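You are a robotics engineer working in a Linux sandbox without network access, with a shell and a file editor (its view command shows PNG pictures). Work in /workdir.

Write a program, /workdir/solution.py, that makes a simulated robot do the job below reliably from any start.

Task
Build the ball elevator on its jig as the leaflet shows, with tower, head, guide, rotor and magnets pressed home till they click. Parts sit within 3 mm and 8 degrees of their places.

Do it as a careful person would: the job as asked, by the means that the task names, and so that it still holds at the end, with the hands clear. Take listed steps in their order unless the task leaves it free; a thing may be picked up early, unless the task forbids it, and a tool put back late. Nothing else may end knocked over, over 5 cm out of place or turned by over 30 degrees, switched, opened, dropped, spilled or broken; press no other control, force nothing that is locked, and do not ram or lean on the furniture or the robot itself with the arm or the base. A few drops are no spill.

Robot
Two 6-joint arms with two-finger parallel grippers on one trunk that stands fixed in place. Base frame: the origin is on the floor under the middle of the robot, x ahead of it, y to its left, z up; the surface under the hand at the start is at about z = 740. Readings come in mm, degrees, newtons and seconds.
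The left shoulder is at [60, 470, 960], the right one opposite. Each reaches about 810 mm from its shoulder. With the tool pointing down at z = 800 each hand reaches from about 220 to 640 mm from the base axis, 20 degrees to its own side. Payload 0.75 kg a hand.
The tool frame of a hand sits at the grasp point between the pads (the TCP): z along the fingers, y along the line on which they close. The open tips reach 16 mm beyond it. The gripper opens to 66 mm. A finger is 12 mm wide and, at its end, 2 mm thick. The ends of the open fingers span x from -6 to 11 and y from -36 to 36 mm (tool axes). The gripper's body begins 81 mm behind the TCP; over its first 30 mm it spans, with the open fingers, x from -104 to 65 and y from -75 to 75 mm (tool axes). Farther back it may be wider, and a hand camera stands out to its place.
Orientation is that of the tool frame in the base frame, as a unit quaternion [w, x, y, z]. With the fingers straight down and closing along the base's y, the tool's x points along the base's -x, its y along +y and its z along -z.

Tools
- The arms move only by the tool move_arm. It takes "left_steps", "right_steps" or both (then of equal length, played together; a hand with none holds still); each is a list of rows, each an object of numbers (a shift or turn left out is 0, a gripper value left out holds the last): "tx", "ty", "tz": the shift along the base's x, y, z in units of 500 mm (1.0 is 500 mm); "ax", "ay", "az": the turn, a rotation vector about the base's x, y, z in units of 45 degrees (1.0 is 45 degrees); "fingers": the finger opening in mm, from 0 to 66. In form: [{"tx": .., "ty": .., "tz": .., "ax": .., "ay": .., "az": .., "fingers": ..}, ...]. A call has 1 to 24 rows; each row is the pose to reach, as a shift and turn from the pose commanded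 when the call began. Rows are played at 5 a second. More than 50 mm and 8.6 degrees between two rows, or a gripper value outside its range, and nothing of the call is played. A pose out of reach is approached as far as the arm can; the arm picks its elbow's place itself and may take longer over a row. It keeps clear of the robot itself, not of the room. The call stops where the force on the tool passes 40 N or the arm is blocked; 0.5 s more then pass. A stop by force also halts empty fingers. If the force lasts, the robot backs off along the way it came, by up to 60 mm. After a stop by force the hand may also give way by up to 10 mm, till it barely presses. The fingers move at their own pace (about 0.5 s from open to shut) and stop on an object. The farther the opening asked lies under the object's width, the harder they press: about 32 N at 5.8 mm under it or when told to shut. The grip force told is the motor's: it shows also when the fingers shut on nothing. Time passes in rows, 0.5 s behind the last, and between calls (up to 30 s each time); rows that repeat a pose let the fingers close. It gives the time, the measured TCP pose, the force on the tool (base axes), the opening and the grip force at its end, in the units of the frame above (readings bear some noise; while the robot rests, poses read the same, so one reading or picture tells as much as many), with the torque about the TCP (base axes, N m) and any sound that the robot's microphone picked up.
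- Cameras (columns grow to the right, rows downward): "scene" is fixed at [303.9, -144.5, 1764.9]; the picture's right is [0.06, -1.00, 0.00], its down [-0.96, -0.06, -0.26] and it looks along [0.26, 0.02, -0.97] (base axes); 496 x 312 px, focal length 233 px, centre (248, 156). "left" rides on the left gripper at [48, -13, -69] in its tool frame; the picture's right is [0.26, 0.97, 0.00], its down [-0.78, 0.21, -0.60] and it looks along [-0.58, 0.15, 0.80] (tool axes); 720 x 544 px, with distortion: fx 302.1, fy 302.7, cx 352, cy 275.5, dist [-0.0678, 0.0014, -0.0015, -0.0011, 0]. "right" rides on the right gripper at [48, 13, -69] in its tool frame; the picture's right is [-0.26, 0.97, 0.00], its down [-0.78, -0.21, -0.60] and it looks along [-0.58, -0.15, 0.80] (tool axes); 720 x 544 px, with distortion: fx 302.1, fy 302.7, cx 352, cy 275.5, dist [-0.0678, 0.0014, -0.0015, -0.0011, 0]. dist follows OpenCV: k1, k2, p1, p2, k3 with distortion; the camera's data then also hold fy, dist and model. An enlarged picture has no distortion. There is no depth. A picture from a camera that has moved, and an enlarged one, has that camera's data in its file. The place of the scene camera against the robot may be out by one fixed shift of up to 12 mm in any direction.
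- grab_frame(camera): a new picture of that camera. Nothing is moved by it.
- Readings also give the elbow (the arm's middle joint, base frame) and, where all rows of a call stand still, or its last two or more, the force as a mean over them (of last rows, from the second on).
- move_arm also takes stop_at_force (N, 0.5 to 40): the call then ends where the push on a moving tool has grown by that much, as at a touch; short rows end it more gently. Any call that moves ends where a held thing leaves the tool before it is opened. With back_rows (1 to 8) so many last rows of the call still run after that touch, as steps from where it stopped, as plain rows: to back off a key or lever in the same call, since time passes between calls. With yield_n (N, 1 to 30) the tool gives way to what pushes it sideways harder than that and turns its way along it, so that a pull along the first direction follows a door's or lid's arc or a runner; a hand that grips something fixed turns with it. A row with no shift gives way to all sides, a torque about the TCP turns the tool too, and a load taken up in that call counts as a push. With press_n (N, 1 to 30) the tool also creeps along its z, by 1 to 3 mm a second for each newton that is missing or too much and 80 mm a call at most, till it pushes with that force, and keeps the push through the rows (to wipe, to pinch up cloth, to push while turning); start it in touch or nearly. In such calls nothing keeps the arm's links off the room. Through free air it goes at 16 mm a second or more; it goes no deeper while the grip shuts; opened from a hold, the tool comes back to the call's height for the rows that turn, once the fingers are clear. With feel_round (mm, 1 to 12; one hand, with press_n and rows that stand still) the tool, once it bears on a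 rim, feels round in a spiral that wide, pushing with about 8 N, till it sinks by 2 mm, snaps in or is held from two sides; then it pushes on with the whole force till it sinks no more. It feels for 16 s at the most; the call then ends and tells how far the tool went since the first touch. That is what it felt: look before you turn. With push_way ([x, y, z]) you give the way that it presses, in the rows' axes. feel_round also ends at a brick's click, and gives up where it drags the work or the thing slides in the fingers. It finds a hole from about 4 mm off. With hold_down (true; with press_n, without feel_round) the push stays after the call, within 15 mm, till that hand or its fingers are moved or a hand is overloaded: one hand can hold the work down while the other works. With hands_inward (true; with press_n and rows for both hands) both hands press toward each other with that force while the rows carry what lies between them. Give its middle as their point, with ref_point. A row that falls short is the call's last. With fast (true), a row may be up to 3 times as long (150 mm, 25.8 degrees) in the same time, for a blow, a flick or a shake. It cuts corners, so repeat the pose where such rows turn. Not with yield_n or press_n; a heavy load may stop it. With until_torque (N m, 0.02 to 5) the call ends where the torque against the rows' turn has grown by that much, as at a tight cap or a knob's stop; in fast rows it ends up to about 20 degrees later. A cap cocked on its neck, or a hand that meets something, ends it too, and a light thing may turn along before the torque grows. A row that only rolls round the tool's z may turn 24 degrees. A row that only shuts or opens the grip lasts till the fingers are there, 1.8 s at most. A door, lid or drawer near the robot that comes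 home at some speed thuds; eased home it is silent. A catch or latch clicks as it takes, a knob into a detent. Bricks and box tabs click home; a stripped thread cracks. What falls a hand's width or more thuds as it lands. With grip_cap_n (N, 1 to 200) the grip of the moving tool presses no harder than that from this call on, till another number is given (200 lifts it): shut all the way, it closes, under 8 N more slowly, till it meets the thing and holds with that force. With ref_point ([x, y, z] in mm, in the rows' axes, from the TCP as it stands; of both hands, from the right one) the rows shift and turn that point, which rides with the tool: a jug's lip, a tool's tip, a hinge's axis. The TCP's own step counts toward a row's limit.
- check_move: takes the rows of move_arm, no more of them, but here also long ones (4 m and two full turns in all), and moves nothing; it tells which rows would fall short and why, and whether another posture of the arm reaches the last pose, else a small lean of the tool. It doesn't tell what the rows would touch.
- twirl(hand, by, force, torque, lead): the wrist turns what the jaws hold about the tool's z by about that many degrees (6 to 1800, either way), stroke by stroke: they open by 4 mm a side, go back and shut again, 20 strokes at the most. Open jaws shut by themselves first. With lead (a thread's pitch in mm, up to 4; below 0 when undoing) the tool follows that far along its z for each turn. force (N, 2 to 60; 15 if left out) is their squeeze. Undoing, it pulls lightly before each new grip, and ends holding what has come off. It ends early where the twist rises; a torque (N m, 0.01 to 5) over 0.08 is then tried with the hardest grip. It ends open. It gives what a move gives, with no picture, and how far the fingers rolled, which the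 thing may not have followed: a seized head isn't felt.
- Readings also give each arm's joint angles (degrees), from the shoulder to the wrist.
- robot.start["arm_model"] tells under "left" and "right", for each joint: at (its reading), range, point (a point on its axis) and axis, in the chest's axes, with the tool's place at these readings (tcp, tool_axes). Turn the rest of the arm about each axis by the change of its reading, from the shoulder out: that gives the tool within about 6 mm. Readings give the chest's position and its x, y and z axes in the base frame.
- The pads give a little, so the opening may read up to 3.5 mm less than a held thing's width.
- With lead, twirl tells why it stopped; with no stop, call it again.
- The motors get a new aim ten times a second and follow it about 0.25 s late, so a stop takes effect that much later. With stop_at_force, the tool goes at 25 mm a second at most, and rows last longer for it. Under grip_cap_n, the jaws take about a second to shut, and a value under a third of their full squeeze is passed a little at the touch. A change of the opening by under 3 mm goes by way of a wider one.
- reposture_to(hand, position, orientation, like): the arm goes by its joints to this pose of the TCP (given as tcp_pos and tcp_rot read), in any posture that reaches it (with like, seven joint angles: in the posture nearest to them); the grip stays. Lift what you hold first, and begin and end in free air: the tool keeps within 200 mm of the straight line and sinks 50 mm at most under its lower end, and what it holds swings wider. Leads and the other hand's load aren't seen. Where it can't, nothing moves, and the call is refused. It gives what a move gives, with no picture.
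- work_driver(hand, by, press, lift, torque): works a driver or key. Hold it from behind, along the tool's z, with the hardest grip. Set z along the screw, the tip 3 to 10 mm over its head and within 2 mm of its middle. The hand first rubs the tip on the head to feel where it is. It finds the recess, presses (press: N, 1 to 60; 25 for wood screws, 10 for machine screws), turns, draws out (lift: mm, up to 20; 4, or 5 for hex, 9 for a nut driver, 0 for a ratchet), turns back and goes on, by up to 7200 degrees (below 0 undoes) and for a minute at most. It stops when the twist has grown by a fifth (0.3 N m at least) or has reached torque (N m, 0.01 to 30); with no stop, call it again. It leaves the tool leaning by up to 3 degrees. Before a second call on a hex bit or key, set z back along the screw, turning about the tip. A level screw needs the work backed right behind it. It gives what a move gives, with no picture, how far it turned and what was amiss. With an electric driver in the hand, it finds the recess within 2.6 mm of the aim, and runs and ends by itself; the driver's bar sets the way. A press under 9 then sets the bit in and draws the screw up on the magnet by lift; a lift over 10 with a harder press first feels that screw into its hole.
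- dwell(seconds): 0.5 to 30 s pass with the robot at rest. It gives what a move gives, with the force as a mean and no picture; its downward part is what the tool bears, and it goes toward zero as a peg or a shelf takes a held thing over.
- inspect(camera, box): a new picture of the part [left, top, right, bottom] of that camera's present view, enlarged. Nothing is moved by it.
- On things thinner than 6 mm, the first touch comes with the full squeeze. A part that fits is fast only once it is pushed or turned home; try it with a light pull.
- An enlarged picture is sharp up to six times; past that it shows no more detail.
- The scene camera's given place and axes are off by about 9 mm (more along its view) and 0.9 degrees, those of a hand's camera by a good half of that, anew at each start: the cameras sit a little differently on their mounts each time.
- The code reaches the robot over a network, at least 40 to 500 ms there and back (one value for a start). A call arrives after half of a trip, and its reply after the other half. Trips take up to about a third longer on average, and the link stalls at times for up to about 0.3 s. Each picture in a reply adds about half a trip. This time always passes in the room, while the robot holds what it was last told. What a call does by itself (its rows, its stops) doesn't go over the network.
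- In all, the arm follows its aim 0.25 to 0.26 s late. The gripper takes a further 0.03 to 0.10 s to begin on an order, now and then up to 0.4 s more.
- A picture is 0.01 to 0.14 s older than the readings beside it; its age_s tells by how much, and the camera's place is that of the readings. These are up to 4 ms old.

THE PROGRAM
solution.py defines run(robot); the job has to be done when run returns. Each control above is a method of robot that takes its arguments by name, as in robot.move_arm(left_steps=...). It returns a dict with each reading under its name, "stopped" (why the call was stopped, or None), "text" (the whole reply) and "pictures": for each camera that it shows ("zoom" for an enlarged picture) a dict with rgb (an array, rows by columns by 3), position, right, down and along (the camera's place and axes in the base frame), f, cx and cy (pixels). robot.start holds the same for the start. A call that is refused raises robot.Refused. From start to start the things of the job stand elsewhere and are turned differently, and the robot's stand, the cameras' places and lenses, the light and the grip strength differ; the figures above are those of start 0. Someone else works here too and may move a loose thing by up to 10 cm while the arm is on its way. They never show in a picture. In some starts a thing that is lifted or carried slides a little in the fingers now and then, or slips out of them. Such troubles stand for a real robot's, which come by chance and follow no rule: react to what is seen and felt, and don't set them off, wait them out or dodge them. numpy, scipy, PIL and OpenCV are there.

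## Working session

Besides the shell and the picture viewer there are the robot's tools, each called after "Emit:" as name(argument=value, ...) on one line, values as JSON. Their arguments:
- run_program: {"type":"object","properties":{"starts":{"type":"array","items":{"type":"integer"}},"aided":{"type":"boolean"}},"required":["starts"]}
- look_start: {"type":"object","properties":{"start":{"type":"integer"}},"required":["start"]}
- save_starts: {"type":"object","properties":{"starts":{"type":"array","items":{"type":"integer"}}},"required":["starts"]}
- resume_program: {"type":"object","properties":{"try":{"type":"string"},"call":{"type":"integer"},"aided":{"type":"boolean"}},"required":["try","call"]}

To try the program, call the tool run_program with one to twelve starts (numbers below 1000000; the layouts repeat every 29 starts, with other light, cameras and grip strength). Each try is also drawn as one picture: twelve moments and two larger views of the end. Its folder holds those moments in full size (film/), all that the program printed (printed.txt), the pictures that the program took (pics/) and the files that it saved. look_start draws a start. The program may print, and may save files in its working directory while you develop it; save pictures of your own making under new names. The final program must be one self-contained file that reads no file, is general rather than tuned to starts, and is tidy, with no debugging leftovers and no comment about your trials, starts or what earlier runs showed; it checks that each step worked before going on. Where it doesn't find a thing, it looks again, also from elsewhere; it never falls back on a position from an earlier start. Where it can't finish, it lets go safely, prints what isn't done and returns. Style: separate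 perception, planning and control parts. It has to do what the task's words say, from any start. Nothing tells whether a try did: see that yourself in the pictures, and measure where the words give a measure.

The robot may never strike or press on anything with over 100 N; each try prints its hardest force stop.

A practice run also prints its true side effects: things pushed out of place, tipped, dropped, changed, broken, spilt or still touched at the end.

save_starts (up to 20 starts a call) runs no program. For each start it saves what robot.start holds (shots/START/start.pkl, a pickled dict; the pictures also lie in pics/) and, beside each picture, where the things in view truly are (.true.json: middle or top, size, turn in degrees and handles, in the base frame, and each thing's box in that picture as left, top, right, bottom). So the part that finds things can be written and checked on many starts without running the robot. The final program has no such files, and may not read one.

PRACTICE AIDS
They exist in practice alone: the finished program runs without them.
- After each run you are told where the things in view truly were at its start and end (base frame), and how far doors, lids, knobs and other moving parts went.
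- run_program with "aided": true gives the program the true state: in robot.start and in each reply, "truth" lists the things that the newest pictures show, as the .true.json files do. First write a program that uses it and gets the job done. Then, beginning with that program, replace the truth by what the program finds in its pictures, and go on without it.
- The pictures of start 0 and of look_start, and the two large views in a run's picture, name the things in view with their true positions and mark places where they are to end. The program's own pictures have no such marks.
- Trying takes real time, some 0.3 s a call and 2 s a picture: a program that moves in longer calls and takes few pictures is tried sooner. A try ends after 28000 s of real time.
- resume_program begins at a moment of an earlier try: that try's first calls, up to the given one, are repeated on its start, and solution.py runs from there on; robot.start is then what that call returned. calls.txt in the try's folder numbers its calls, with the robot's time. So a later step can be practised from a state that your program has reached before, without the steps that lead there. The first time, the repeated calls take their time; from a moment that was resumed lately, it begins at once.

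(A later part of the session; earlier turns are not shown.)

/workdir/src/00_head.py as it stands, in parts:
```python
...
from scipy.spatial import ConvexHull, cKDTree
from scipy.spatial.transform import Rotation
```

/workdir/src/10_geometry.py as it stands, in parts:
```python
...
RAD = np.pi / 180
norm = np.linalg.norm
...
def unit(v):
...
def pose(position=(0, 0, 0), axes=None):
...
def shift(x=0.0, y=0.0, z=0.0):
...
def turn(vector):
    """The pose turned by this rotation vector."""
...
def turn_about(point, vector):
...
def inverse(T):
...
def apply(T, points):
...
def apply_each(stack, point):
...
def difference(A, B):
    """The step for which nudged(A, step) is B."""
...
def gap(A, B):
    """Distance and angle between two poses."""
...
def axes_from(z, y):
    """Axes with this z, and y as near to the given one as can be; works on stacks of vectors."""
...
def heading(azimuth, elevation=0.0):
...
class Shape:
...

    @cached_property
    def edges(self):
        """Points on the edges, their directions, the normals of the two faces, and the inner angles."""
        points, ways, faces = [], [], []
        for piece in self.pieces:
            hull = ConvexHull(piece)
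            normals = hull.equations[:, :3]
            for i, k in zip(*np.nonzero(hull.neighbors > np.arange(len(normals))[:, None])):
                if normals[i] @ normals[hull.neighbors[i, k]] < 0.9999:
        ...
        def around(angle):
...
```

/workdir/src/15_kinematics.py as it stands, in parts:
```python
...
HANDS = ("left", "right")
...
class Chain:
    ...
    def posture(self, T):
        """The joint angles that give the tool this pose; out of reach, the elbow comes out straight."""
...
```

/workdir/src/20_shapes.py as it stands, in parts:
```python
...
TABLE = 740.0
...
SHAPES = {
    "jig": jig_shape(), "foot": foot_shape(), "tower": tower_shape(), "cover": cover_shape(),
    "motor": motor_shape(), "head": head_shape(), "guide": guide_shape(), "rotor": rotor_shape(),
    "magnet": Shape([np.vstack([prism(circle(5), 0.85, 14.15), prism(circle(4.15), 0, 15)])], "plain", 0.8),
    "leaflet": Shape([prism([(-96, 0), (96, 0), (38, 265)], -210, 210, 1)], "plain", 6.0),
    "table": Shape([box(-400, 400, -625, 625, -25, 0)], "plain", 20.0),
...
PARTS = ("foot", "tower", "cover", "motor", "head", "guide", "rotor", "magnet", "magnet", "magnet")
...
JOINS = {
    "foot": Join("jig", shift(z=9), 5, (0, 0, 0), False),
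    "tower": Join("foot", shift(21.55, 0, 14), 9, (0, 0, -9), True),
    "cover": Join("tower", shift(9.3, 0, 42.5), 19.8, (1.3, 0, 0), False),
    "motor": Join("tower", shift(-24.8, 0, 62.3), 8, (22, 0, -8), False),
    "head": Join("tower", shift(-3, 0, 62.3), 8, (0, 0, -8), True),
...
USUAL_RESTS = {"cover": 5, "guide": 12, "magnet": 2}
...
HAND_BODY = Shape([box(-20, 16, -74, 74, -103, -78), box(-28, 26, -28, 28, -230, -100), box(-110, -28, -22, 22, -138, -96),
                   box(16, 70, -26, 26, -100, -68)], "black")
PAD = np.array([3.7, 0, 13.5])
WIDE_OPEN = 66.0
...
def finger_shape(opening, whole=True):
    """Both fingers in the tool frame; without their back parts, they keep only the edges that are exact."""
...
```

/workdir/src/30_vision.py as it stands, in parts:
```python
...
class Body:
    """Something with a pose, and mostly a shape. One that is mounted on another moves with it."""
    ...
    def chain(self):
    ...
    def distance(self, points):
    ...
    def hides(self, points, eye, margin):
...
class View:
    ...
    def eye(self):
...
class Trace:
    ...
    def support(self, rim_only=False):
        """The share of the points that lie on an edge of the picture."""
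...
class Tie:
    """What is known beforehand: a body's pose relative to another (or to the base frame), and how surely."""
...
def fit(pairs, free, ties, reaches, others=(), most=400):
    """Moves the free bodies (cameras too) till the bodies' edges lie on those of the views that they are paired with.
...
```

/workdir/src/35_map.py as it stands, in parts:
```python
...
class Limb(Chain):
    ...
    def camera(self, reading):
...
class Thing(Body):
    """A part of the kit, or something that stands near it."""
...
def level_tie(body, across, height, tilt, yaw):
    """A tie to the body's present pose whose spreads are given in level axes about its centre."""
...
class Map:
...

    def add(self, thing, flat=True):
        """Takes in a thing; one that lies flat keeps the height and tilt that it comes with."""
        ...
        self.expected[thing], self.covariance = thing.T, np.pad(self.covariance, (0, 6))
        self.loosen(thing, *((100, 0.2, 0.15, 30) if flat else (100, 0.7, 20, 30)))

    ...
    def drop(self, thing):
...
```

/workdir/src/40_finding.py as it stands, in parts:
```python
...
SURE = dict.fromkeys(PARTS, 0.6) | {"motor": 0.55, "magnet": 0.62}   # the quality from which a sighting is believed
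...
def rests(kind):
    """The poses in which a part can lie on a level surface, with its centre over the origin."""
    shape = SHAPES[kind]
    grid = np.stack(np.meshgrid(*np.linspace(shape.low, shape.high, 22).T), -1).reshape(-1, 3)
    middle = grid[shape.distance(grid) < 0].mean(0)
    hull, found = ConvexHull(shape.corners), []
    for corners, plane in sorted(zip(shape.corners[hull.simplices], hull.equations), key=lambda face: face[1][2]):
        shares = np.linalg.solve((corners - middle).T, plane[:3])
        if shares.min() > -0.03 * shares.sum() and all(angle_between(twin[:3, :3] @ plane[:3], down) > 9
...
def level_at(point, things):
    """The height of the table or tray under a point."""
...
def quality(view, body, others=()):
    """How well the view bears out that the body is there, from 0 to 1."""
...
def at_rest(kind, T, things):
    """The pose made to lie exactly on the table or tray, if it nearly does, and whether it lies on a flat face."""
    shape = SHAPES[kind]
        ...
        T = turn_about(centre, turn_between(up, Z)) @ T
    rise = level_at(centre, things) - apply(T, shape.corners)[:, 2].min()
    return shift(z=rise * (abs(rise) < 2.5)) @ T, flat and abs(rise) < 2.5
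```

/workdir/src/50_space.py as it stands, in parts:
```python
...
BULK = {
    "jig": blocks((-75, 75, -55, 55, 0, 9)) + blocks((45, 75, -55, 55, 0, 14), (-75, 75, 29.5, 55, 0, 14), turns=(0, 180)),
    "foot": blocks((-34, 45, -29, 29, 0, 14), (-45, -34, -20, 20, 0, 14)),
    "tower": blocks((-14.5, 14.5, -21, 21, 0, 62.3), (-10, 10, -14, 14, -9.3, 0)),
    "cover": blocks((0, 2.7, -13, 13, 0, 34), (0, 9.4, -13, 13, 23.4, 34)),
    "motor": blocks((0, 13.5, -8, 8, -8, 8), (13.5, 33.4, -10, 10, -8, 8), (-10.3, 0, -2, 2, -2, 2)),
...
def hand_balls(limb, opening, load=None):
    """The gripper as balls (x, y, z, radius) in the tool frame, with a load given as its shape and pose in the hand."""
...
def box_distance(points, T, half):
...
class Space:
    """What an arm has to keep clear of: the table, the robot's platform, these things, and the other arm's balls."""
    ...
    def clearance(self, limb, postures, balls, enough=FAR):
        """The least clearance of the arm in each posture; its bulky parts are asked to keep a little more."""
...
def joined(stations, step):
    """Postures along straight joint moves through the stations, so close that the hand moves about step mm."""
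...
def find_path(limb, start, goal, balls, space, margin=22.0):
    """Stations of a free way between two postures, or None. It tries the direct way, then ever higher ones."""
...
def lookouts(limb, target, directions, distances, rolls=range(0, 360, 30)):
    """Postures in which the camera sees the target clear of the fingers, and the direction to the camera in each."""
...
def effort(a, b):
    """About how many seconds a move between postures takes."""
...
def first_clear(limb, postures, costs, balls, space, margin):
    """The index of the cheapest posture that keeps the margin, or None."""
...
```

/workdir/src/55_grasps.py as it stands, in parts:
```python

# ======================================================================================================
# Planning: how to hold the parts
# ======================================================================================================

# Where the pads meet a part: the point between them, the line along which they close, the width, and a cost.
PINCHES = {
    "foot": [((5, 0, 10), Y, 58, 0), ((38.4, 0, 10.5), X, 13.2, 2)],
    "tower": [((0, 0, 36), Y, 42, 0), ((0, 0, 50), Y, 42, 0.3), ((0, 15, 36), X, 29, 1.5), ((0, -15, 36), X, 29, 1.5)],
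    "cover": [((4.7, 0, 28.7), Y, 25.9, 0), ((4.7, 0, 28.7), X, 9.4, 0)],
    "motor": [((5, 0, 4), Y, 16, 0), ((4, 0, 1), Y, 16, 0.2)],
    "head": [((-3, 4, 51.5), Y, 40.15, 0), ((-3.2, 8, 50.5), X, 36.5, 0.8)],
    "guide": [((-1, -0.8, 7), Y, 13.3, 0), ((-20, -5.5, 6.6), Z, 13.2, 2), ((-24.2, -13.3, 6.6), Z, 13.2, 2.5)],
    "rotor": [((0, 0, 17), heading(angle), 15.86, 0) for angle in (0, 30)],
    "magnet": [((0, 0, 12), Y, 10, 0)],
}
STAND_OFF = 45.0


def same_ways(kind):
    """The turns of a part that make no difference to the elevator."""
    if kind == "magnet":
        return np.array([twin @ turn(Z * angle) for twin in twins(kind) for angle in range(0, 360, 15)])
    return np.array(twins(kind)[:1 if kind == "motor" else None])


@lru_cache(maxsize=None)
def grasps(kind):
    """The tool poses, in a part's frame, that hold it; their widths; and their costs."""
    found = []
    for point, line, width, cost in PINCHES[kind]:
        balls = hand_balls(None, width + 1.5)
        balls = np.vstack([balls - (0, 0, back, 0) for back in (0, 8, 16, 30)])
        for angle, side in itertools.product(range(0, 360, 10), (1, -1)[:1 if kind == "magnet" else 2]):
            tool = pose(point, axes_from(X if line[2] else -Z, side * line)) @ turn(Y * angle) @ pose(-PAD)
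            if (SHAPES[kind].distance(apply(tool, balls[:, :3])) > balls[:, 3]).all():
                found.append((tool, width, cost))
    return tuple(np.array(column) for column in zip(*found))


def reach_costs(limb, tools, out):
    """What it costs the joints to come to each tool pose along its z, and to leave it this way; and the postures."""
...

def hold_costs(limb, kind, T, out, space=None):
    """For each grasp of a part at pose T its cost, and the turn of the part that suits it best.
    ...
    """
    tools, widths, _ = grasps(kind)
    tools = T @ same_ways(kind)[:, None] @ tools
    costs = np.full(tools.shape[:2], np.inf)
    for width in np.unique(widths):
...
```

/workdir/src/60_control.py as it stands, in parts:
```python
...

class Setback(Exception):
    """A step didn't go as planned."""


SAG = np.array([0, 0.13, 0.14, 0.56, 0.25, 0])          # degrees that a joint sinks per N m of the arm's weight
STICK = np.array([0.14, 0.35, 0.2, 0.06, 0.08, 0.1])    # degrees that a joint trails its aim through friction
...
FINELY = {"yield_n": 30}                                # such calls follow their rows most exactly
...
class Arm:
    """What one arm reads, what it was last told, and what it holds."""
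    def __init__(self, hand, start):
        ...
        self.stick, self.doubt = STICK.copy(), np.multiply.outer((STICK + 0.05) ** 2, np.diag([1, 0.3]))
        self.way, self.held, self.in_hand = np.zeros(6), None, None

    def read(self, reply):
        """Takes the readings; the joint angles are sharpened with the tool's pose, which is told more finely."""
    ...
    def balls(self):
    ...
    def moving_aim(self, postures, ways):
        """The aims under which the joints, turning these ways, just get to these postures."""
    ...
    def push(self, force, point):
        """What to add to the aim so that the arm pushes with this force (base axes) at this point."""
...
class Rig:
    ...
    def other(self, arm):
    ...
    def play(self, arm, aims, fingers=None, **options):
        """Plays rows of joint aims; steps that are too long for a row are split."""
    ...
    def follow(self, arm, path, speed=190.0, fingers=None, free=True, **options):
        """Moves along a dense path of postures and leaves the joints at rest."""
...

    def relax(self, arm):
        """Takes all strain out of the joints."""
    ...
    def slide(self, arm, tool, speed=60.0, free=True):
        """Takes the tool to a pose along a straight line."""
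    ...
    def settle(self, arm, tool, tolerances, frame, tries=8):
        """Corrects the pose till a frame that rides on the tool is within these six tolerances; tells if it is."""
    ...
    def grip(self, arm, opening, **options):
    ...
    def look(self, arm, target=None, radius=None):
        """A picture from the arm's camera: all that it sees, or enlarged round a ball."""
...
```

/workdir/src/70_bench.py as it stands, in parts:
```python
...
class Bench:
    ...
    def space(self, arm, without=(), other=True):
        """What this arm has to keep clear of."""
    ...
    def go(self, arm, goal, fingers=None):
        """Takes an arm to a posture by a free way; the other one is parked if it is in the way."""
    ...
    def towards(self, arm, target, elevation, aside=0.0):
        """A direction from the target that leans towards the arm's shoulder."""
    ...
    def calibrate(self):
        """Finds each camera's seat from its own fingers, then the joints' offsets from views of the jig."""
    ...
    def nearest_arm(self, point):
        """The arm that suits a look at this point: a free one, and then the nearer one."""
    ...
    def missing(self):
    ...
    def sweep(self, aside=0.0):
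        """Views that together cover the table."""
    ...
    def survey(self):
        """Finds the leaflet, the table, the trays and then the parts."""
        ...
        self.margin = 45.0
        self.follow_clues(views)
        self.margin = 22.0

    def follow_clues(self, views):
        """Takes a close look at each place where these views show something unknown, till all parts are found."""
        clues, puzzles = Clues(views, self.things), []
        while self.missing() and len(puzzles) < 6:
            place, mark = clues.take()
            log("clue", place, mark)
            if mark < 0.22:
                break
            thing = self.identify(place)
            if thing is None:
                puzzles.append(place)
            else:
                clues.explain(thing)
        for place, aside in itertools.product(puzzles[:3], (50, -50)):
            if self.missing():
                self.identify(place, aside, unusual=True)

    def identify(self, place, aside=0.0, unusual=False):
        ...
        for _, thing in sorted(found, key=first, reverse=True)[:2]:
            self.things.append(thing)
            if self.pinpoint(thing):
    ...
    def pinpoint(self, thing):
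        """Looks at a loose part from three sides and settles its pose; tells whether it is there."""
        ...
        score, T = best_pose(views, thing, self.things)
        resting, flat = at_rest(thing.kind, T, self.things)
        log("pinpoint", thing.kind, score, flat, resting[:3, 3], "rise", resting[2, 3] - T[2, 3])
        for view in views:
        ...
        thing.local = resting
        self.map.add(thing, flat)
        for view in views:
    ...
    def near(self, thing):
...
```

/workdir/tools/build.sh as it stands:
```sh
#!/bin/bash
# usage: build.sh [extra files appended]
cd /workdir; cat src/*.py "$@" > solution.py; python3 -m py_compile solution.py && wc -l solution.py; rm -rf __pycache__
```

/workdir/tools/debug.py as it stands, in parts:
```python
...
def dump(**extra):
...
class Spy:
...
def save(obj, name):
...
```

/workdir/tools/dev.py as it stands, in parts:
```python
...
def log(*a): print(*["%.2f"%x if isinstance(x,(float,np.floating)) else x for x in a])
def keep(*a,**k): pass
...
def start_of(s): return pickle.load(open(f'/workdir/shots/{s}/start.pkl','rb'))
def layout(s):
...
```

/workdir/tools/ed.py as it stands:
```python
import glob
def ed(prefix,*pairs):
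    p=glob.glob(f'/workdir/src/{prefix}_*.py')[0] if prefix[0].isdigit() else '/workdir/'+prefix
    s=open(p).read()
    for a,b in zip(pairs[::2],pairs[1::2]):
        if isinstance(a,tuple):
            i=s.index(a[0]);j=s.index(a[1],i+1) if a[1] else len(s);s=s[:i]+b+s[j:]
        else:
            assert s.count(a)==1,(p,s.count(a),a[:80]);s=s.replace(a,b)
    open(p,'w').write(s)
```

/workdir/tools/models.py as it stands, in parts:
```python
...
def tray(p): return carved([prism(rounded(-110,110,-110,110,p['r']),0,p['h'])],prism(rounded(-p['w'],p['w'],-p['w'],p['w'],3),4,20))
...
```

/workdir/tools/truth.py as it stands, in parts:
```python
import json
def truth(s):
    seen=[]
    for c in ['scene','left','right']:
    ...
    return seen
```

```bash
cd /workdir && export OMP_NUM_THREADS=1 OPENBLAS_NUM_THREADS=1; cat > tmp/e.py <<'E'
import sys;sys.path.insert(0,'tools')
from ed import ed
ed('55',
'''    """The tool poses, in a part's frame, that hold it; their widths; and their costs."""''','''    """The ways to hold a part."""''',
'    return tuple(np.array(column) for column in zip(*found))','    return Grasps(*(np.array(column) for column in zip(*found)))',
'STAND_OFF = 45.0','STAND_OFF = 45.0\nGrasps = namedtuple("Grasps", "tools widths costs")   # the tool poses are in the part\'s frame',
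'def hold_costs(limb, kind, T, out, space=None):','def hold_costs(limb, kind, holds, T, out, space=None):',
'''    tools, widths, _ = grasps(kind)
    tools = T @ same_ways(kind)[:, None] @ tools
''','''    tools, widths = T @ same_ways(kind)[:, None] @ holds.tools, holds.widths
''',
'def same_ways(kind):','@lru_cache(maxsize=None)\ndef same_ways(kind):')
open('src/55_grasps.py','a').write('''

def widest_opening(limb, tool, width, space):
    """The opening with which to come to a grasp, or leave it."""
    postures = limb.posture(np.array([tool @ shift(z=-back) for back in (0, 6, 14, 30)]))
    openings = np.minimum(width + np.array([18, 13, 9, 6]), WIDE_OPEN)
    clearances = np.array([space.clearance(limb, postures, hand_balls(limb, opening), 3).min() for opening in openings])
    return openings[np.argmax(clearances > clearances.max() - 0.3)]


@lru_cache(maxsize=None)
def steady_rests(kind):
    """The ways of lying in which a part can be set down, each with a cost."""
    if kind == "magnet":
        return list(zip(rests(kind), (0, 5)))
    found = []
    for rest in rests(kind)[:1 if kind == "motor" else None]:
        corners, middle = apply(rest, SHAPES[kind].corners), apply(rest, SHAPES[kind].middle)
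        sides = ConvexHull(corners[corners[:, 2] < 0.3, :2]).equations
        tipping = np.arctan2(-(sides[:, :2] @ middle[:2] + sides[:, 2]).max(), middle[2]) / RAD
        if tipping > 7:
            found.append((rest, 20 / tipping))
    return sorted(found, key=lambda item: item[1] - item[0][2, 2])[:6]


def free_spots(things, radius, wishes):
    """For each wished place the nearest one where a part of this size has room on the table or a tray."""
    table = next(thing for thing in things if thing.kind == "table")
    spots = np.array([(x, y, 0.0) for x in range(240, 600, 15) for y in range(-420, 421, 15)])
    spots = spots[apply(inverse(table.T), spots)[:, 0] > radius - 375]
    spots[:, 2] = [level_at(spot, things) for spot in spots]
    room = np.full(len(spots), 60.0)
    for thing in things:
        for T, half in BULK[thing.kind]["tray" in thing.kind:]:
            tall = thing.kind in PARTS
            room = np.minimum(room, box_distance(spots + 5 * Z, thing.T @ T, half) - radius - 15 * tall)
    penalty = np.where(room > 4, 1500 / (np.abs(room) + 5), np.inf)
    return np.unique([spots[np.argmin(norm(spots[:, :2] - wish, axis=1) + penalty)] for wish in wishes], axis=0)


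class Route:
    """The cheapest way for a part to its seat: in one hold, or set down and taken anew once or twice."""

    DETOUR = 6.0
    WISHES = [(280, 0), (430, 0), (370, 220), (370, -220)]

    def __init__(self, limbs, part, seat, things):
        self.limbs, self.kind, self.seat, self.holds = limbs, part.kind, seat, grasps(part.kind)
        self.things = [thing for thing in things if thing is not part]
        self.space, self.stops = Space(self.things), None
        self.at_seat = np.array([self.seat_costs(limb, self.holds)[0] for limb in limbs])

    def seat_costs(self, limb, holds):
        return hold_costs(limb, self.kind, holds, self.seat, self.seat[:3, 2], self.space)

    def lying_costs(self, T, space):
        return np.array([hold_costs(limb, self.kind, self.holds, T, Z, space)[0] for limb in self.limbs]) + self.holds.costs / 2

    def lay_out_stops(self):
        shape = SHAPES[self.kind]
        period = {"rotor": 120, "magnet": 180}.get(self.kind, 360)
        self.stops, self.fees = zip(*[(pose(spot) @ turn(Z * yaw) @ rest, self.DETOUR + fee)
                                      for spot in free_spots(self.things, 0.85 * shape.radius, self.WISHES)
                                      for rest, fee in steady_rests(self.kind)
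                                      for yaw in range(0, 30 if self.kind == "magnet" and not fee else period, 30)])
        self.at_stops, self.checked = np.array([self.lying_costs(T, None) for T in self.stops]), set()

    def best_stop(self, arrival):
        """The cost and index of the best stop, by a function that gives the cost of getting the part to each."""
        if self.stops is None:
            self.lay_out_stops()
        while True:
            onward = (self.at_stops + self.at_seat).min((1, 2)) + self.fees
            by_another = (self.at_stops + onward[:, None, None]).min(0)
            totals = arrival() + np.minimum(onward, (self.at_stops + by_another).min((1, 2)) + self.fees)
            best = totals.argmin()
            if best in self.checked:
                return totals[best], best
            self.at_stops[best] = self.lying_costs(self.stops[best], self.space)
            self.checked.add(best)

    def first_hold(self, T, shunned):
        """Which limb takes the part at pose T, by which grasp, and the turn of the part to which that grasp applies."""
        taking = self.lying_costs(T, self.space) + shunned
        totals = taking + self.at_seat + self.holds.costs / 2
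        if totals.min() > taking.min() + self.at_seat.min() + self.DETOUR + 1:
            cost, stop = self.best_stop(lambda: (self.at_stops + taking).min((1, 2)))
            if cost < totals.min():
                totals = self.at_stops[stop] + taking
        if np.isinf(totals.min()):
            raise Setback("no way to take the %s to its place" % self.kind)
        side, index = np.unravel_index(totals.argmin(), totals.shape)
        log("   route", self.kind, totals.min(), taking[side, index], self.at_seat[side, index], "best", taking.min(1), self.at_seat.min(1))
        return side, index, hold_costs(self.limbs[side], self.kind, self.holds, T, Z, self.space)[1][index]

    def goal(self, limb, in_hand, width):
        """The pose to which to bring the part as it is held, and whether that is its seat."""
        hold = Grasps(inverse(in_hand)[None], np.array([width]), np.zeros(1))
        (direct,), (twist,) = self.seat_costs(limb, hold)
        if direct < self.at_seat.min() + self.DETOUR + 2:
            return self.seat @ twist, True
        if self.stops is None:
            self.lay_out_stops()
        arrivals = [hold_costs(limb, self.kind, hold, T, Z, self.space) for T in self.stops]
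        cost, stop = self.best_stop(lambda: np.concatenate([costs for costs, _ in arrivals]))
        if np.isinf(cost):
            raise Setback("nowhere to take the %s as it is held" % self.kind)
        return self.stops[stop] @ arrivals[stop][1][0], False
''')
ed('60','class Setback(Exception):\n    """A step didn\'t go as planned."""\n\n\n','')
ed('00','from scipy.spatial.transform import Rotation\n','from scipy.spatial.transform import Rotation\n\n\nclass Setback(Exception):\n    """A step didn\'t go as planned."""\n')
ed('10','    @cached_property\n    def skin(','''    @cached_property
    def middle(self):
        """The centre of the solid's volume."""
        grid = np.stack(np.meshgrid(*np.linspace(self.low, self.high, 22).T), -1).reshape(-1, 3)
        return grid[self.distance(grid) < 0].mean(0)

    @cached_property
    def skin(''')
ed('40',('    grid = np.stack(np.meshgrid(*np.linspace(shape.low','    hull, found = '),'','(corners - middle).T','(corners - shape.middle).T',
('    rise = level_at(centre, things) - apply(T, shape.corners)[:, 2].min()\n    return shift(z=rise * ',None),
'''    corners = apply(T, shape.corners)
    lowest = corners[corners[:, 2].argmin()]
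    rise = level_at(centre if flat else lowest, things) - lowest[2]
    if rise < -6:
        return T, 5.0, 20.0
    return shift(z=rise) @ T, 0.2 if flat else 1.5, 0.15 if flat else 20.0


def hold_tie(part, tool, slack=1.0):
    """What the pads allow a held part: to slide between them, and to turn about the line on which they close."""
    twist = 4.0 if part.kind in ("rotor", "magnet") else 1.5
    spreads = np.array([2 * slack, 0.3, 2 * slack, twist, 5 * slack, twist])
    return Tie(part, spreads, to=tool, axes=inverse(part.T) @ tool.T @ pose(PAD))


def find_in_hand(view, kind, in_hand):
    """A held part's quality and its pose in the tool frame, from a view by that hand's camera."""
    tool, trials = Body(inverse(view.limb.mount), on=view.camera), []
    for x, z, angle in [(0, 0, 0)] + list(itertools.product((0, -4, 4), (0, 5), (0, -12, 12, -26, 26)))[1:]:
        part = Thing(kind, shift(x, 0, z) @ turn_about(PAD, Y * angle) @ in_hand, tool)
        fit([(view, part)], [part], [hold_tie(part, tool)], (2.5, 1.6, 1, 0.6), most=150)
        trials.append((quality(view, part) - 0.02 * (len(trials) > 0), part.local))
        if len(trials) in (1, 5) and max(trials, key=first)[0] > 0.75:
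            break
    return max(trials, key=first)
''',
'''The pose made to lie exactly on the table or tray, if it nearly does, and whether it lies on a flat face.''','''The pose made to lie exactly on the table or tray, if it nearly does, and the spreads of its height and tilt.''')
ed('35',('    def add(self, thing, flat=True):','        self.things.append(thing)'),'''    def add(self, thing, height=0.2, tilt=0.15):
        """Takes in a thing whose height and tilt are known to within these spreads."""
''','*((100, 0.2, 0.15, 30) if flat else (100, 0.7, 20, 30)))','100, height, tilt, 30)')
ed('70','resting, flat = at_rest','resting, *spreads = at_rest','score, flat, resting','score, spreads, resting','self.map.add(thing, flat)','self.map.add(thing, *spreads)',
'''        self.follow_clues(views)
        self.margin = 22.0
''','''        self.follow_clues(views)
        self.search()
        self.margin = 22.0

    def search(self, around=None):
        """Looks for the missing parts: round the given place first, then all over the table."""
        if around is not None:
            arm, place = self.nearest_arm(around), np.r_[around[:2], TABLE]
            self.follow_clues([self.view(arm, place, 165, self.towards(arm, place, 68, aside), 300) for aside in (0, 70, -70)])
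        for aside in (40, -40):
            if self.missing():
                self.follow_clues(self.sweep(aside))

    def lose(self, thing):
        """Forgets a part that isn't where it was, and looks for it."""
        self.things.remove(thing)
        self.map.drop(thing)
        self.search(thing.centre)
''')
ed('60','''    def relax(self, arm):''','''    def bear(self, arm, tool, way, force, point):
        """Aims at a pose while moving this way, and pushes with this force at this point (all in the base frame)."""
        goal = arm.limb.posture(tool)
        arm.way = np.clip((arm.limb.posture(pose(way) @ tool) - goal) / 0.04, -1, 1)
        aim = arm.moving_aim(goal, arm.way) + arm.push(force, point)
        self.play(arm, [share * arm.aim + (1 - share) * aim for share in (0.4, 0.1, 0)], **FINELY)

    def relax(self, arm):''')
open('src/80_handling.py','w').write('''

# ======================================================================================================
# Control: taking parts, setting them down and putting them in
# ======================================================================================================

class Fitter(Bench):
    """The bench with the skills of handling parts."""

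    @property
    def built(self):
        return [thing for thing in self.things if self.jig in thing.chain()]

    def glance(self, arm, part, T):
        """The pose of a loose part as this hand's camera sees it from close by, or None if it isn't near pose T."""
        seen = Thing(part.kind, T)
        view = self.rig.look(arm, seen.centre, seen.shape.radius + 10)
        trials = []
        for reaches in ((2, 1.2, 0.7), (5, 3.5, 2, 1.2, 0.7)):
            seen.local = T
            fit([(view, seen)], [seen], [level_tie(seen, 2, 1, 1, 2)], reaches, self.near(part), 150)
            trials.append((quality(view, seen, self.near(part)), seen.T))
        score, seen.local = max(trials, key=first)
        log("   glance", part.kind, score, seen.centre - apply(T, seen.shape.centre), gap(T, seen.T)[1]), keep("glance", view, seen)
        return seen.T if score > SURE[part.kind] - 0.1 else None

    def pick(self, arm, part, twist, grasp, width):
        """Takes a loose part, turned by the twist, with the tool at the grasp in its frame, and lifts it."""
        rig, T = self.rig, part.T @ twist
        opening = widest_opening(arm.limb, T @ grasp, width, self.space(arm, [part], other=False))
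        rig.grip(arm, opening)
        self.go(arm, arm.limb.posture(T @ grasp @ shift(z=-STAND_OFF)))
        for back in (14, 0):
            T = self.glance(arm, part, T)
            if T is None:
                self.withdraw(arm, 20)
                if not self.pinpoint(part):
                    self.lose(part)
                raise Setback("the %s isn't where it was" % part.kind)
            rig.slide(arm, T @ grasp @ shift(z=-back), free=back > 0)
            rig.settle(arm, T @ grasp @ shift(z=-back), (1, 1, 1, 1.5, 1.5, 1.5), pose(PAD), 4)
        in_hand = inverse(arm.tool) @ T
        rig.relax(arm)
        rig.grip(arm, 0)
        log("   gripped", part.kind, arm.opening, width, difference(inverse(in_hand), grasp))
        if not -4 < arm.opening - width < 2:
            rig.grip(arm, opening)
            self.withdraw(arm)
            raise Setback("the fingers missed the %s" % part.kind)
        self.map.drop(part)
        x, _, z, _, angle, _ = difference(pose(PAD), in_hand @ grasp @ pose(PAD))
        arm.held, arm.in_hand = part, shift(x, 0, z) @ turn_about(PAD, Y * angle) @ inverse(grasp)
        rig.slide(arm, shift(z=35) @ arm.tool, 40)
        self.check_hold(arm)

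    def check_hold(self, arm):
        """Looks how the part lies in the fingers."""
        part = arm.held
        view = self.rig.look(arm, apply(arm.tool @ arm.in_hand, part.shape.centre), part.shape.radius + 6)
        score, in_hand = find_in_hand(view, part.kind, arm.in_hand)
        log("   hold", part.kind, score, arm.opening, difference(pose(PAD), in_hand @ inverse(arm.in_hand) @ pose(PAD)))
        keep("hold", view, Thing(part.kind, arm.tool @ in_hand))
        if arm.opening < 2:
            raise Setback("the %s has left the fingers" % part.kind)
        if score > 0.4:
            arm.in_hand = in_hand

    def withdraw(self, arm, by=STAND_OFF):
        self.rig.slide(arm, arm.tool @ shift(z=-by))

    def let_go(self, arm):
        part, arm.held = arm.held, None
        self.rig.relax(arm)
        self.rig.grip(arm, widest_opening(arm.limb, arm.tool, arm.opening, self.space(arm, [part], other=False)))
        self.withdraw(arm)

    def set_down(self, arm, goal):
        """Lays the held part down at this pose, and looks how it has come to lie."""
        part, tool = arm.held, goal @ inverse(arm.in_hand)
        self.go(arm, arm.limb.posture(shift(z=35) @ tool))
        self.check_hold(arm)
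        tool = goal @ inverse(arm.in_hand)
        self.rig.slide(arm, shift(z=6) @ tool)
        self.feed(arm, shift(z=-6) @ tool, -Z, apply(arm.in_hand, part.shape.centre), np.inf, 2)
        part.local = arm.tool @ arm.in_hand
        self.let_go(arm)
        if not self.pinpoint(part):
            self.lose(part)

    def post_observer(self, arm, point):
        """Brings the other hand's camera to where it sees this point from the side; tells whether it could."""
        observer = self.rig.other(arm)
        directions = heading(np.arange(0, 360, 15), np.array([[12], [25], [40], [55]])).reshape(-1, 3)
        postures, directions = lookouts(observer.limb, point, directions, (150, 200, 260, 330))
        eyes = apply_each(observer.limb.tool(postures), observer.limb.mount[:3, 3])
        own = unit(arm.limb.camera(arm.reading)[:3, 3] - point)
        costs = 3 * (directions @ own) ** 2 + norm(eyes - point, axis=1) / 150 + 0.3 * effort(postures, observer.q)
        screens = [Body(arm.tool, finger_shape(round(arm.opening))), Body(arm.tool, HAND_BODY)] + self.built
        spots = apply(arm.tool @ arm.in_hand, arm.held.shape.skin)
        spots = spots[np.argsort(norm(spots - point, axis=1))[:24]]
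        for direction in np.unique(directions, axis=0):
            hidden = np.any([screen.hides(spots, point + 250 * direction, 0) for screen in screens], 0)
            costs[(directions == direction).all(1)] += 4 * hidden.mean()
        index = first_clear(observer.limb, postures, costs, observer.balls(), self.space(observer), 38)
        if index is not None:
            stations = find_path(observer.limb, observer.q, postures[index], observer.balls(), self.space(observer), self.margin)
            if stations is not None:
                self.rig.follow(observer, joined(stations, 10))
                return True
        return False

    def line_up(self, arm, host, observed):
        """Measures the held part against the elevator; gives what takes poses from the map to this arm's reckoning."""
        part, join, built = arm.held, JOINS[arm.held.kind], self.built
        nose = apply(arm.tool @ arm.in_hand, join.nose)
        views = [self.rig.look(arm, nose, radius) for radius in (90, 0.6 * part.shape.radius + 16)]
        tool = Body(arm.bias @ arm.tool)
        held = Thing(part.kind, arm.in_hand, tool)
        for view in views:
            view.camera.local, view.camera.on = arm.limb.mount, tool
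        free, ties = [tool, held], [Tie(tool, (1.5, 0.4), axes=pose(PAD)), hold_tie(held, tool, 0.5)]
        if host is not self.jig:
            free.append(host)
            ties.append(Tie(host, (0.3, 0.3, 0.15, 0.3, 0.3, 0.5), to=host.on))
        if observed:
            view = self.rig.look(self.rig.other(arm), nose, part.shape.radius + 22)
            view.screens[1:] = [Body(np.eye(4), screen.shape, tool) for screen in view.screens[1:]]
            views.append(view)
            free.append(view.camera)
            ties.append(Tie(view.camera, (1.5, 0.3), axes=inverse(view.camera.T) @ pose(nose)))
        bodies = built + [held]
        pairs = [(view, body) for view in views for body in bodies]
        traces, covariance = fit(pairs, free, ties, (3, 2, 1.2, 0.7, 0.5), bodies, 120)
        log("   line up", apply(tool.T, PAD) - apply(arm.tool, PAD), difference(arm.tool, tool.T)[3:], "in hand", difference(arm.in_hand @ pose(join.nose), held.local @ pose(join.nose)),
            " ".join("%s%d=%.2f" % (t.body.kind[:2], views.index(t.view), t.support()) for t in traces if len(t) > 20))
        for view in views: keep("line", view, *bodies)
        seen = [trace for trace in traces if trace.body is not held and trace.view.limb is arm.limb]
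        if sum(trace.support() * len(trace) for trace in seen) < 0.4 * sum(map(len, seen)):
            raise Setback("the elevator isn't where it was")
        arm.in_hand, arm.bias = held.local, tool.T @ inverse(arm.tool)

    def feed(self, arm, goal, way, nose, depth, most):
        """Pushes the tool this way to the goal with a force of at most so many N; gives how far (mm) it stayed short.

        The nose (tool frame) meets the mouth of a hole at the given depth before the goal, and is worked round there.
        """
        rig, clicks, axes = self.rig, self.rig.clicks, axes_from(way, (0.6, 0.8, 0.1))
        force, aside, stalls, rounds = 0.0, np.zeros(3), 0, 0
        short = (apply(goal, nose) - apply(arm.tool, nose)) @ way
        for _ in range(70):
            circling = heading(100 * rounds) * min(0.8 * rounds, 4) * (stalls > 0)
            rig.bear(arm, pose(way * (1.5 - short)) @ goal, way, force * way + axes @ (aside + circling), apply(arm.tool, nose))
            miss = (apply(goal, nose) - apply(arm.tool, nose)) @ axes
            progress, short = short - miss[2], miss[2]
            log("      feed", miss, "F", force, aside[:2] + circling[:2], "read", -arm.force @ axes, "rot", difference(arm.tool, goal)[3:], arm.opening)
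            aside = np.clip(aside + 0.3 * miss * (1, 1, 0), -5, 5)
            inside = short < depth - 2
            limit = most if inside else 4
            stalls = stalls + 1 if progress < 0.3 and force >= limit else 0
            force = np.clip(force + (2 + force / 4 if progress < 0.5 else -1 if progress > 2 else 0), 0, limit)
            rounds += stalls > 0
            if rig.clicks > clicks or short < -3 or rounds > 12 or stalls > 0 and (short < 1.2 or np.isinf(depth)):
                break
        return short

    def insert(self, arm, host, seat):
        """Puts the held part into its seat on the host, and lets go of it."""
        rig, part, join = self.rig, arm.held, JOINS[arm.held.kind]

        def tool_at(height):
            return inverse(arm.bias) @ host.T @ seat @ shift(z=height) @ inverse(arm.in_hand)

        arm.bias = np.eye(4)
        self.go(arm, arm.limb.posture(tool_at(35)))
        self.check_hold(arm)
        rig.slide(arm, tool_at(join.depth + 10))
        observed = self.post_observer(arm, apply(host.T @ seat @ shift(z=join.depth + 3), join.nose))
        self.line_up(arm, host, observed)
        rig.slide(arm, tool_at(join.depth + 4))
        self.line_up(arm, host, observed)
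        rig.settle(arm, tool_at(join.depth + 2.5), (0.6, 0.6, 1.5, 1, 1, 1), arm.in_hand @ pose(join.nose))
        clicks = rig.clicks
        short = self.feed(arm, tool_at(0), -(tool_at(0) @ arm.in_hand)[:3, 2], apply(arm.in_hand, join.nose), join.depth,
                          26 if join.clicks else 7)
        log("fed", part.kind, short, rig.clicks - clicks)
        if short > 2.5 and rig.clicks == clicks:
            rig.slide(arm, tool_at(join.depth + 12))
            raise Setback("the %s didn't go in" % part.kind)
        part.local, part.on = seat, host
        self.let_go(arm)
        for each in self.arms:
            keep("done", rig.look(each, part.centre, part.shape.radius + 15), *self.built)

    def bring(self, kind, place=0):
        """Gets one part of this kind into its seat."""
        join, limbs = JOINS[kind], [arm.limb for arm in self.arms]
        host = next(thing for thing in self.built if thing.kind == join.host)
        seat = turn(Z * 120 * place) @ join.seat
        for _ in range(3):
            part = next(thing for thing in self.things if thing.kind == kind and thing not in self.built)
            route = Route(limbs, part, host.T @ seat, self.things)
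            side, index, twist = route.first_hold(part.T, 0)
            arm = self.arms[side]
            log("PICK", kind, arm.hand, route.holds.tools[index][:3, 2], route.holds.tools[index][:3, 1], route.holds.widths[index])
            self.pick(arm, part, twist, route.holds.tools[index], route.holds.widths[index])
            goal, final = route.goal(arm.limb, arm.in_hand, arm.opening)
            if final:
                return self.insert(arm, host, inverse(host.T) @ goal)
            log("SET DOWN", goal[:3, 3])
            self.set_down(arm, goal)
''')
ed('60','        self.way, self.held, self.in_hand = np.zeros(6), None, None\n','        self.way, self.bias, self.held, self.in_hand = np.zeros(6), np.eye(4), None, None\n')
E
python3 tmp/e.py; cat > exp/c7.py <<'E'
def run(robot):
    robot = Spy(robot); b = Fitter(robot)
    try:
        b.calibrate(); b.survey(); log('missing', b.missing()); save(b, 'survey')
        for kind in PARTS[:6]:
            b.bring(kind); save(b, kind)
    except Exception: log(_tb.format_exc()[-900:])
    finally: dump()
E
tools/build.sh tools/debug.py exp/c7.py; cat > tmp/t.py <<'E'
exec(open('/workdir/tools/dev.py').read())
limbs=[Arm(h,start_of(0)).limb for h in HANDS]
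things=layout(5)+[Thing('table',shift(600,-50,740))];by={'jig':things[0]};rng=np.random.default_rng(0)
for k in PARTS[:8]:
    print(k,[(r[2,:3],round(f,1)) for r,f in steady_rests(k)])
    T=by[JOINS[k].host].T@JOINS[k].seat
    for i in range(2):
        t0=time.time();p=Thing(k,shift(560,(300,-400)[i],740)@turn(Z*rng.uniform(0,360))@rests(k)[rng.integers(min(len(rests(k)),USUAL_RESTS.get(k,1)))])
        r=Route(limbs,p,T,things)
        try:
            s,g,tw=r.first_hold(p.T,0);G,f=r.goal(limbs[s],inverse(r.holds.tools[g]),r.holds.widths[g]);print('     ',s,f,G[:3,3],round(time.time()-t0,1))
        except Setback as e: print(e)
    by[k]=Thing(k,T);things.append(by[k])
E
python3 tmp/t.py | sed 's/array//g;s/np.float64//g'
```

```text
2395 solution.py
foot [(([0., 0., 1.]), (0.3)), (([-0.,  0., -1.]), (0.3)), (([-0., -1.,  0.]), (2.0)), (([-0.,  1.,  0.]), (2.0))]
   route foot 2.39 0.73 1.66 best [0.63  inf] [1.66 1.35]
      0 True [460.  10. 749.] 0.1
   route foot 2.71 0.74 1.97 best [ inf 0.59] [1.66 1.35]
      1 True [460.  10. 749.] 0.0
tower [(([1., 0., 0.]), (0.4)), (([-1.,  0.,  0.]), (0.4)), (([0., 0., 1.]), (1.5)), (([-0.,  1.,  0.]), (0.6)), (([-0., -1.,  0.]), (0.6)), (([-0.,  0., -1.]), (0.9))]
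   route tower 1.71 0.87 0.84 best [0.87  inf] [0.82 0.73]
      0 True [463.37 -11.28 763.  ] 0.2
   route tower 2.92 1.38 0.79 best [inf 1.3] [0.82 0.73]
      1 True [463.37 -11.28 763.  ] 0.1
cover [(([1., 0., 0.]), (0.3)), (([-0.96,  0.  ,  0.29]), (0.7)), (([-0.,  1.,  0.]), (1.3)), (([-0., -1.,  0.]), (1.3)), (([-0.,  0., -1.]), (1.2))]
   route cover 1.21 0.61 inf best [0.61  inf] [0.95 0.77]
      0 False [280.57  17.07 752.95] 0.4
no way to take the cover to its place
motor [(([0., 0., 1.]), (0.5))]
   route motor 1.65 0.69 0.96 best [0.63  inf] [0.94 1.62]
      0 True [459.49  13.21 825.3 ] 0.1
   route motor 3.32 0.74 2.58 best [ inf 0.57] [0.94 1.62]
      1 True [459.49  13.21 825.3 ] 0.0
head [(([0.98, 0.  , 0.21]), (0.4)), (([-1.  ,  0.  ,  0.08]), (0.4)), (([-0.  , -1.  ,  0.07]), (0.6)), (([-0.  ,  0.99, -0.11]), (0.6)), (([-0.,  0., -1.]), (0.6))]
   route head 1.79 1.08 0.71 best [0.55  inf] [0.7  0.71]
      0 True [462.9   -8.32 825.3 ] 0.1
   route head 1.60 0.80 0.80 best [ inf 0.55] [0.7  0.71]
      1 True [462.9   -8.32 825.3 ] 0.1
guide [(([-0.5 ,  0.86, -0.  ]), (0.9)), (([ 0.61, -0.79,  0.  ]), (1.0)), (([-0.41,  0.71,  0.57]), (1.8)), (([-0.,  0., -1.]), (0.4)), (([-0., -1.,  0.]), (1.4))]
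   route guide 3.11 1.74 1.37 best [1.74  inf] [1.17 1.46]
      0 True [476.9    3.03 882.1 ] 0.1
   route guide 5.23 1.80 2.19 best [ inf 1.55] [1.17 1.46]
      1 True [476.9    3.03 882.1 ] 0.1
rotor [(([0., 0., 1.]), (0.3)), (([-0.,  0., -1.]), (0.8))]
   route rotor 1.54 0.61 0.93 best [0.58  inf] [0.86  inf]
      0 True [459.26  14.69 825.3 ] 0.2
   route rotor 1.12 0.55 inf best [ inf 0.55] [0.86  inf]
      1 False [273.  -0. 740.] 0.2
magnet [(([0., 0., 1.]), 0), (([-1.,  0.,  0.]), 5)]
   route magnet 2.67 0.69 1.98 best [0.59  inf] [1.98  inf]
      0 True [458.8   17.61 777.3 ] 0.4
   route magnet 2.04 1.00 inf best [inf  1.] [1.98  inf]
      1 False [288.75   6.5  745.03] 0.5
```

```bash
cd /workdir && ls && wc -l src/*.py
```

```text
exp
pics
runs
shots
solution.py
src
start0
tmp
tools
    18 src/00_head.py
   276 src/10_geometry.py
    77 src/15_kinematics.py
   144 src/20_shapes.py
   315 src/30_vision.py
   139 src/35_map.py
   363 src/40_finding.py
   192 src/50_space.py
   179 src/55_grasps.py
   212 src/60_control.py
   222 src/70_bench.py
   210 src/80_handling.py
  2347 total
```

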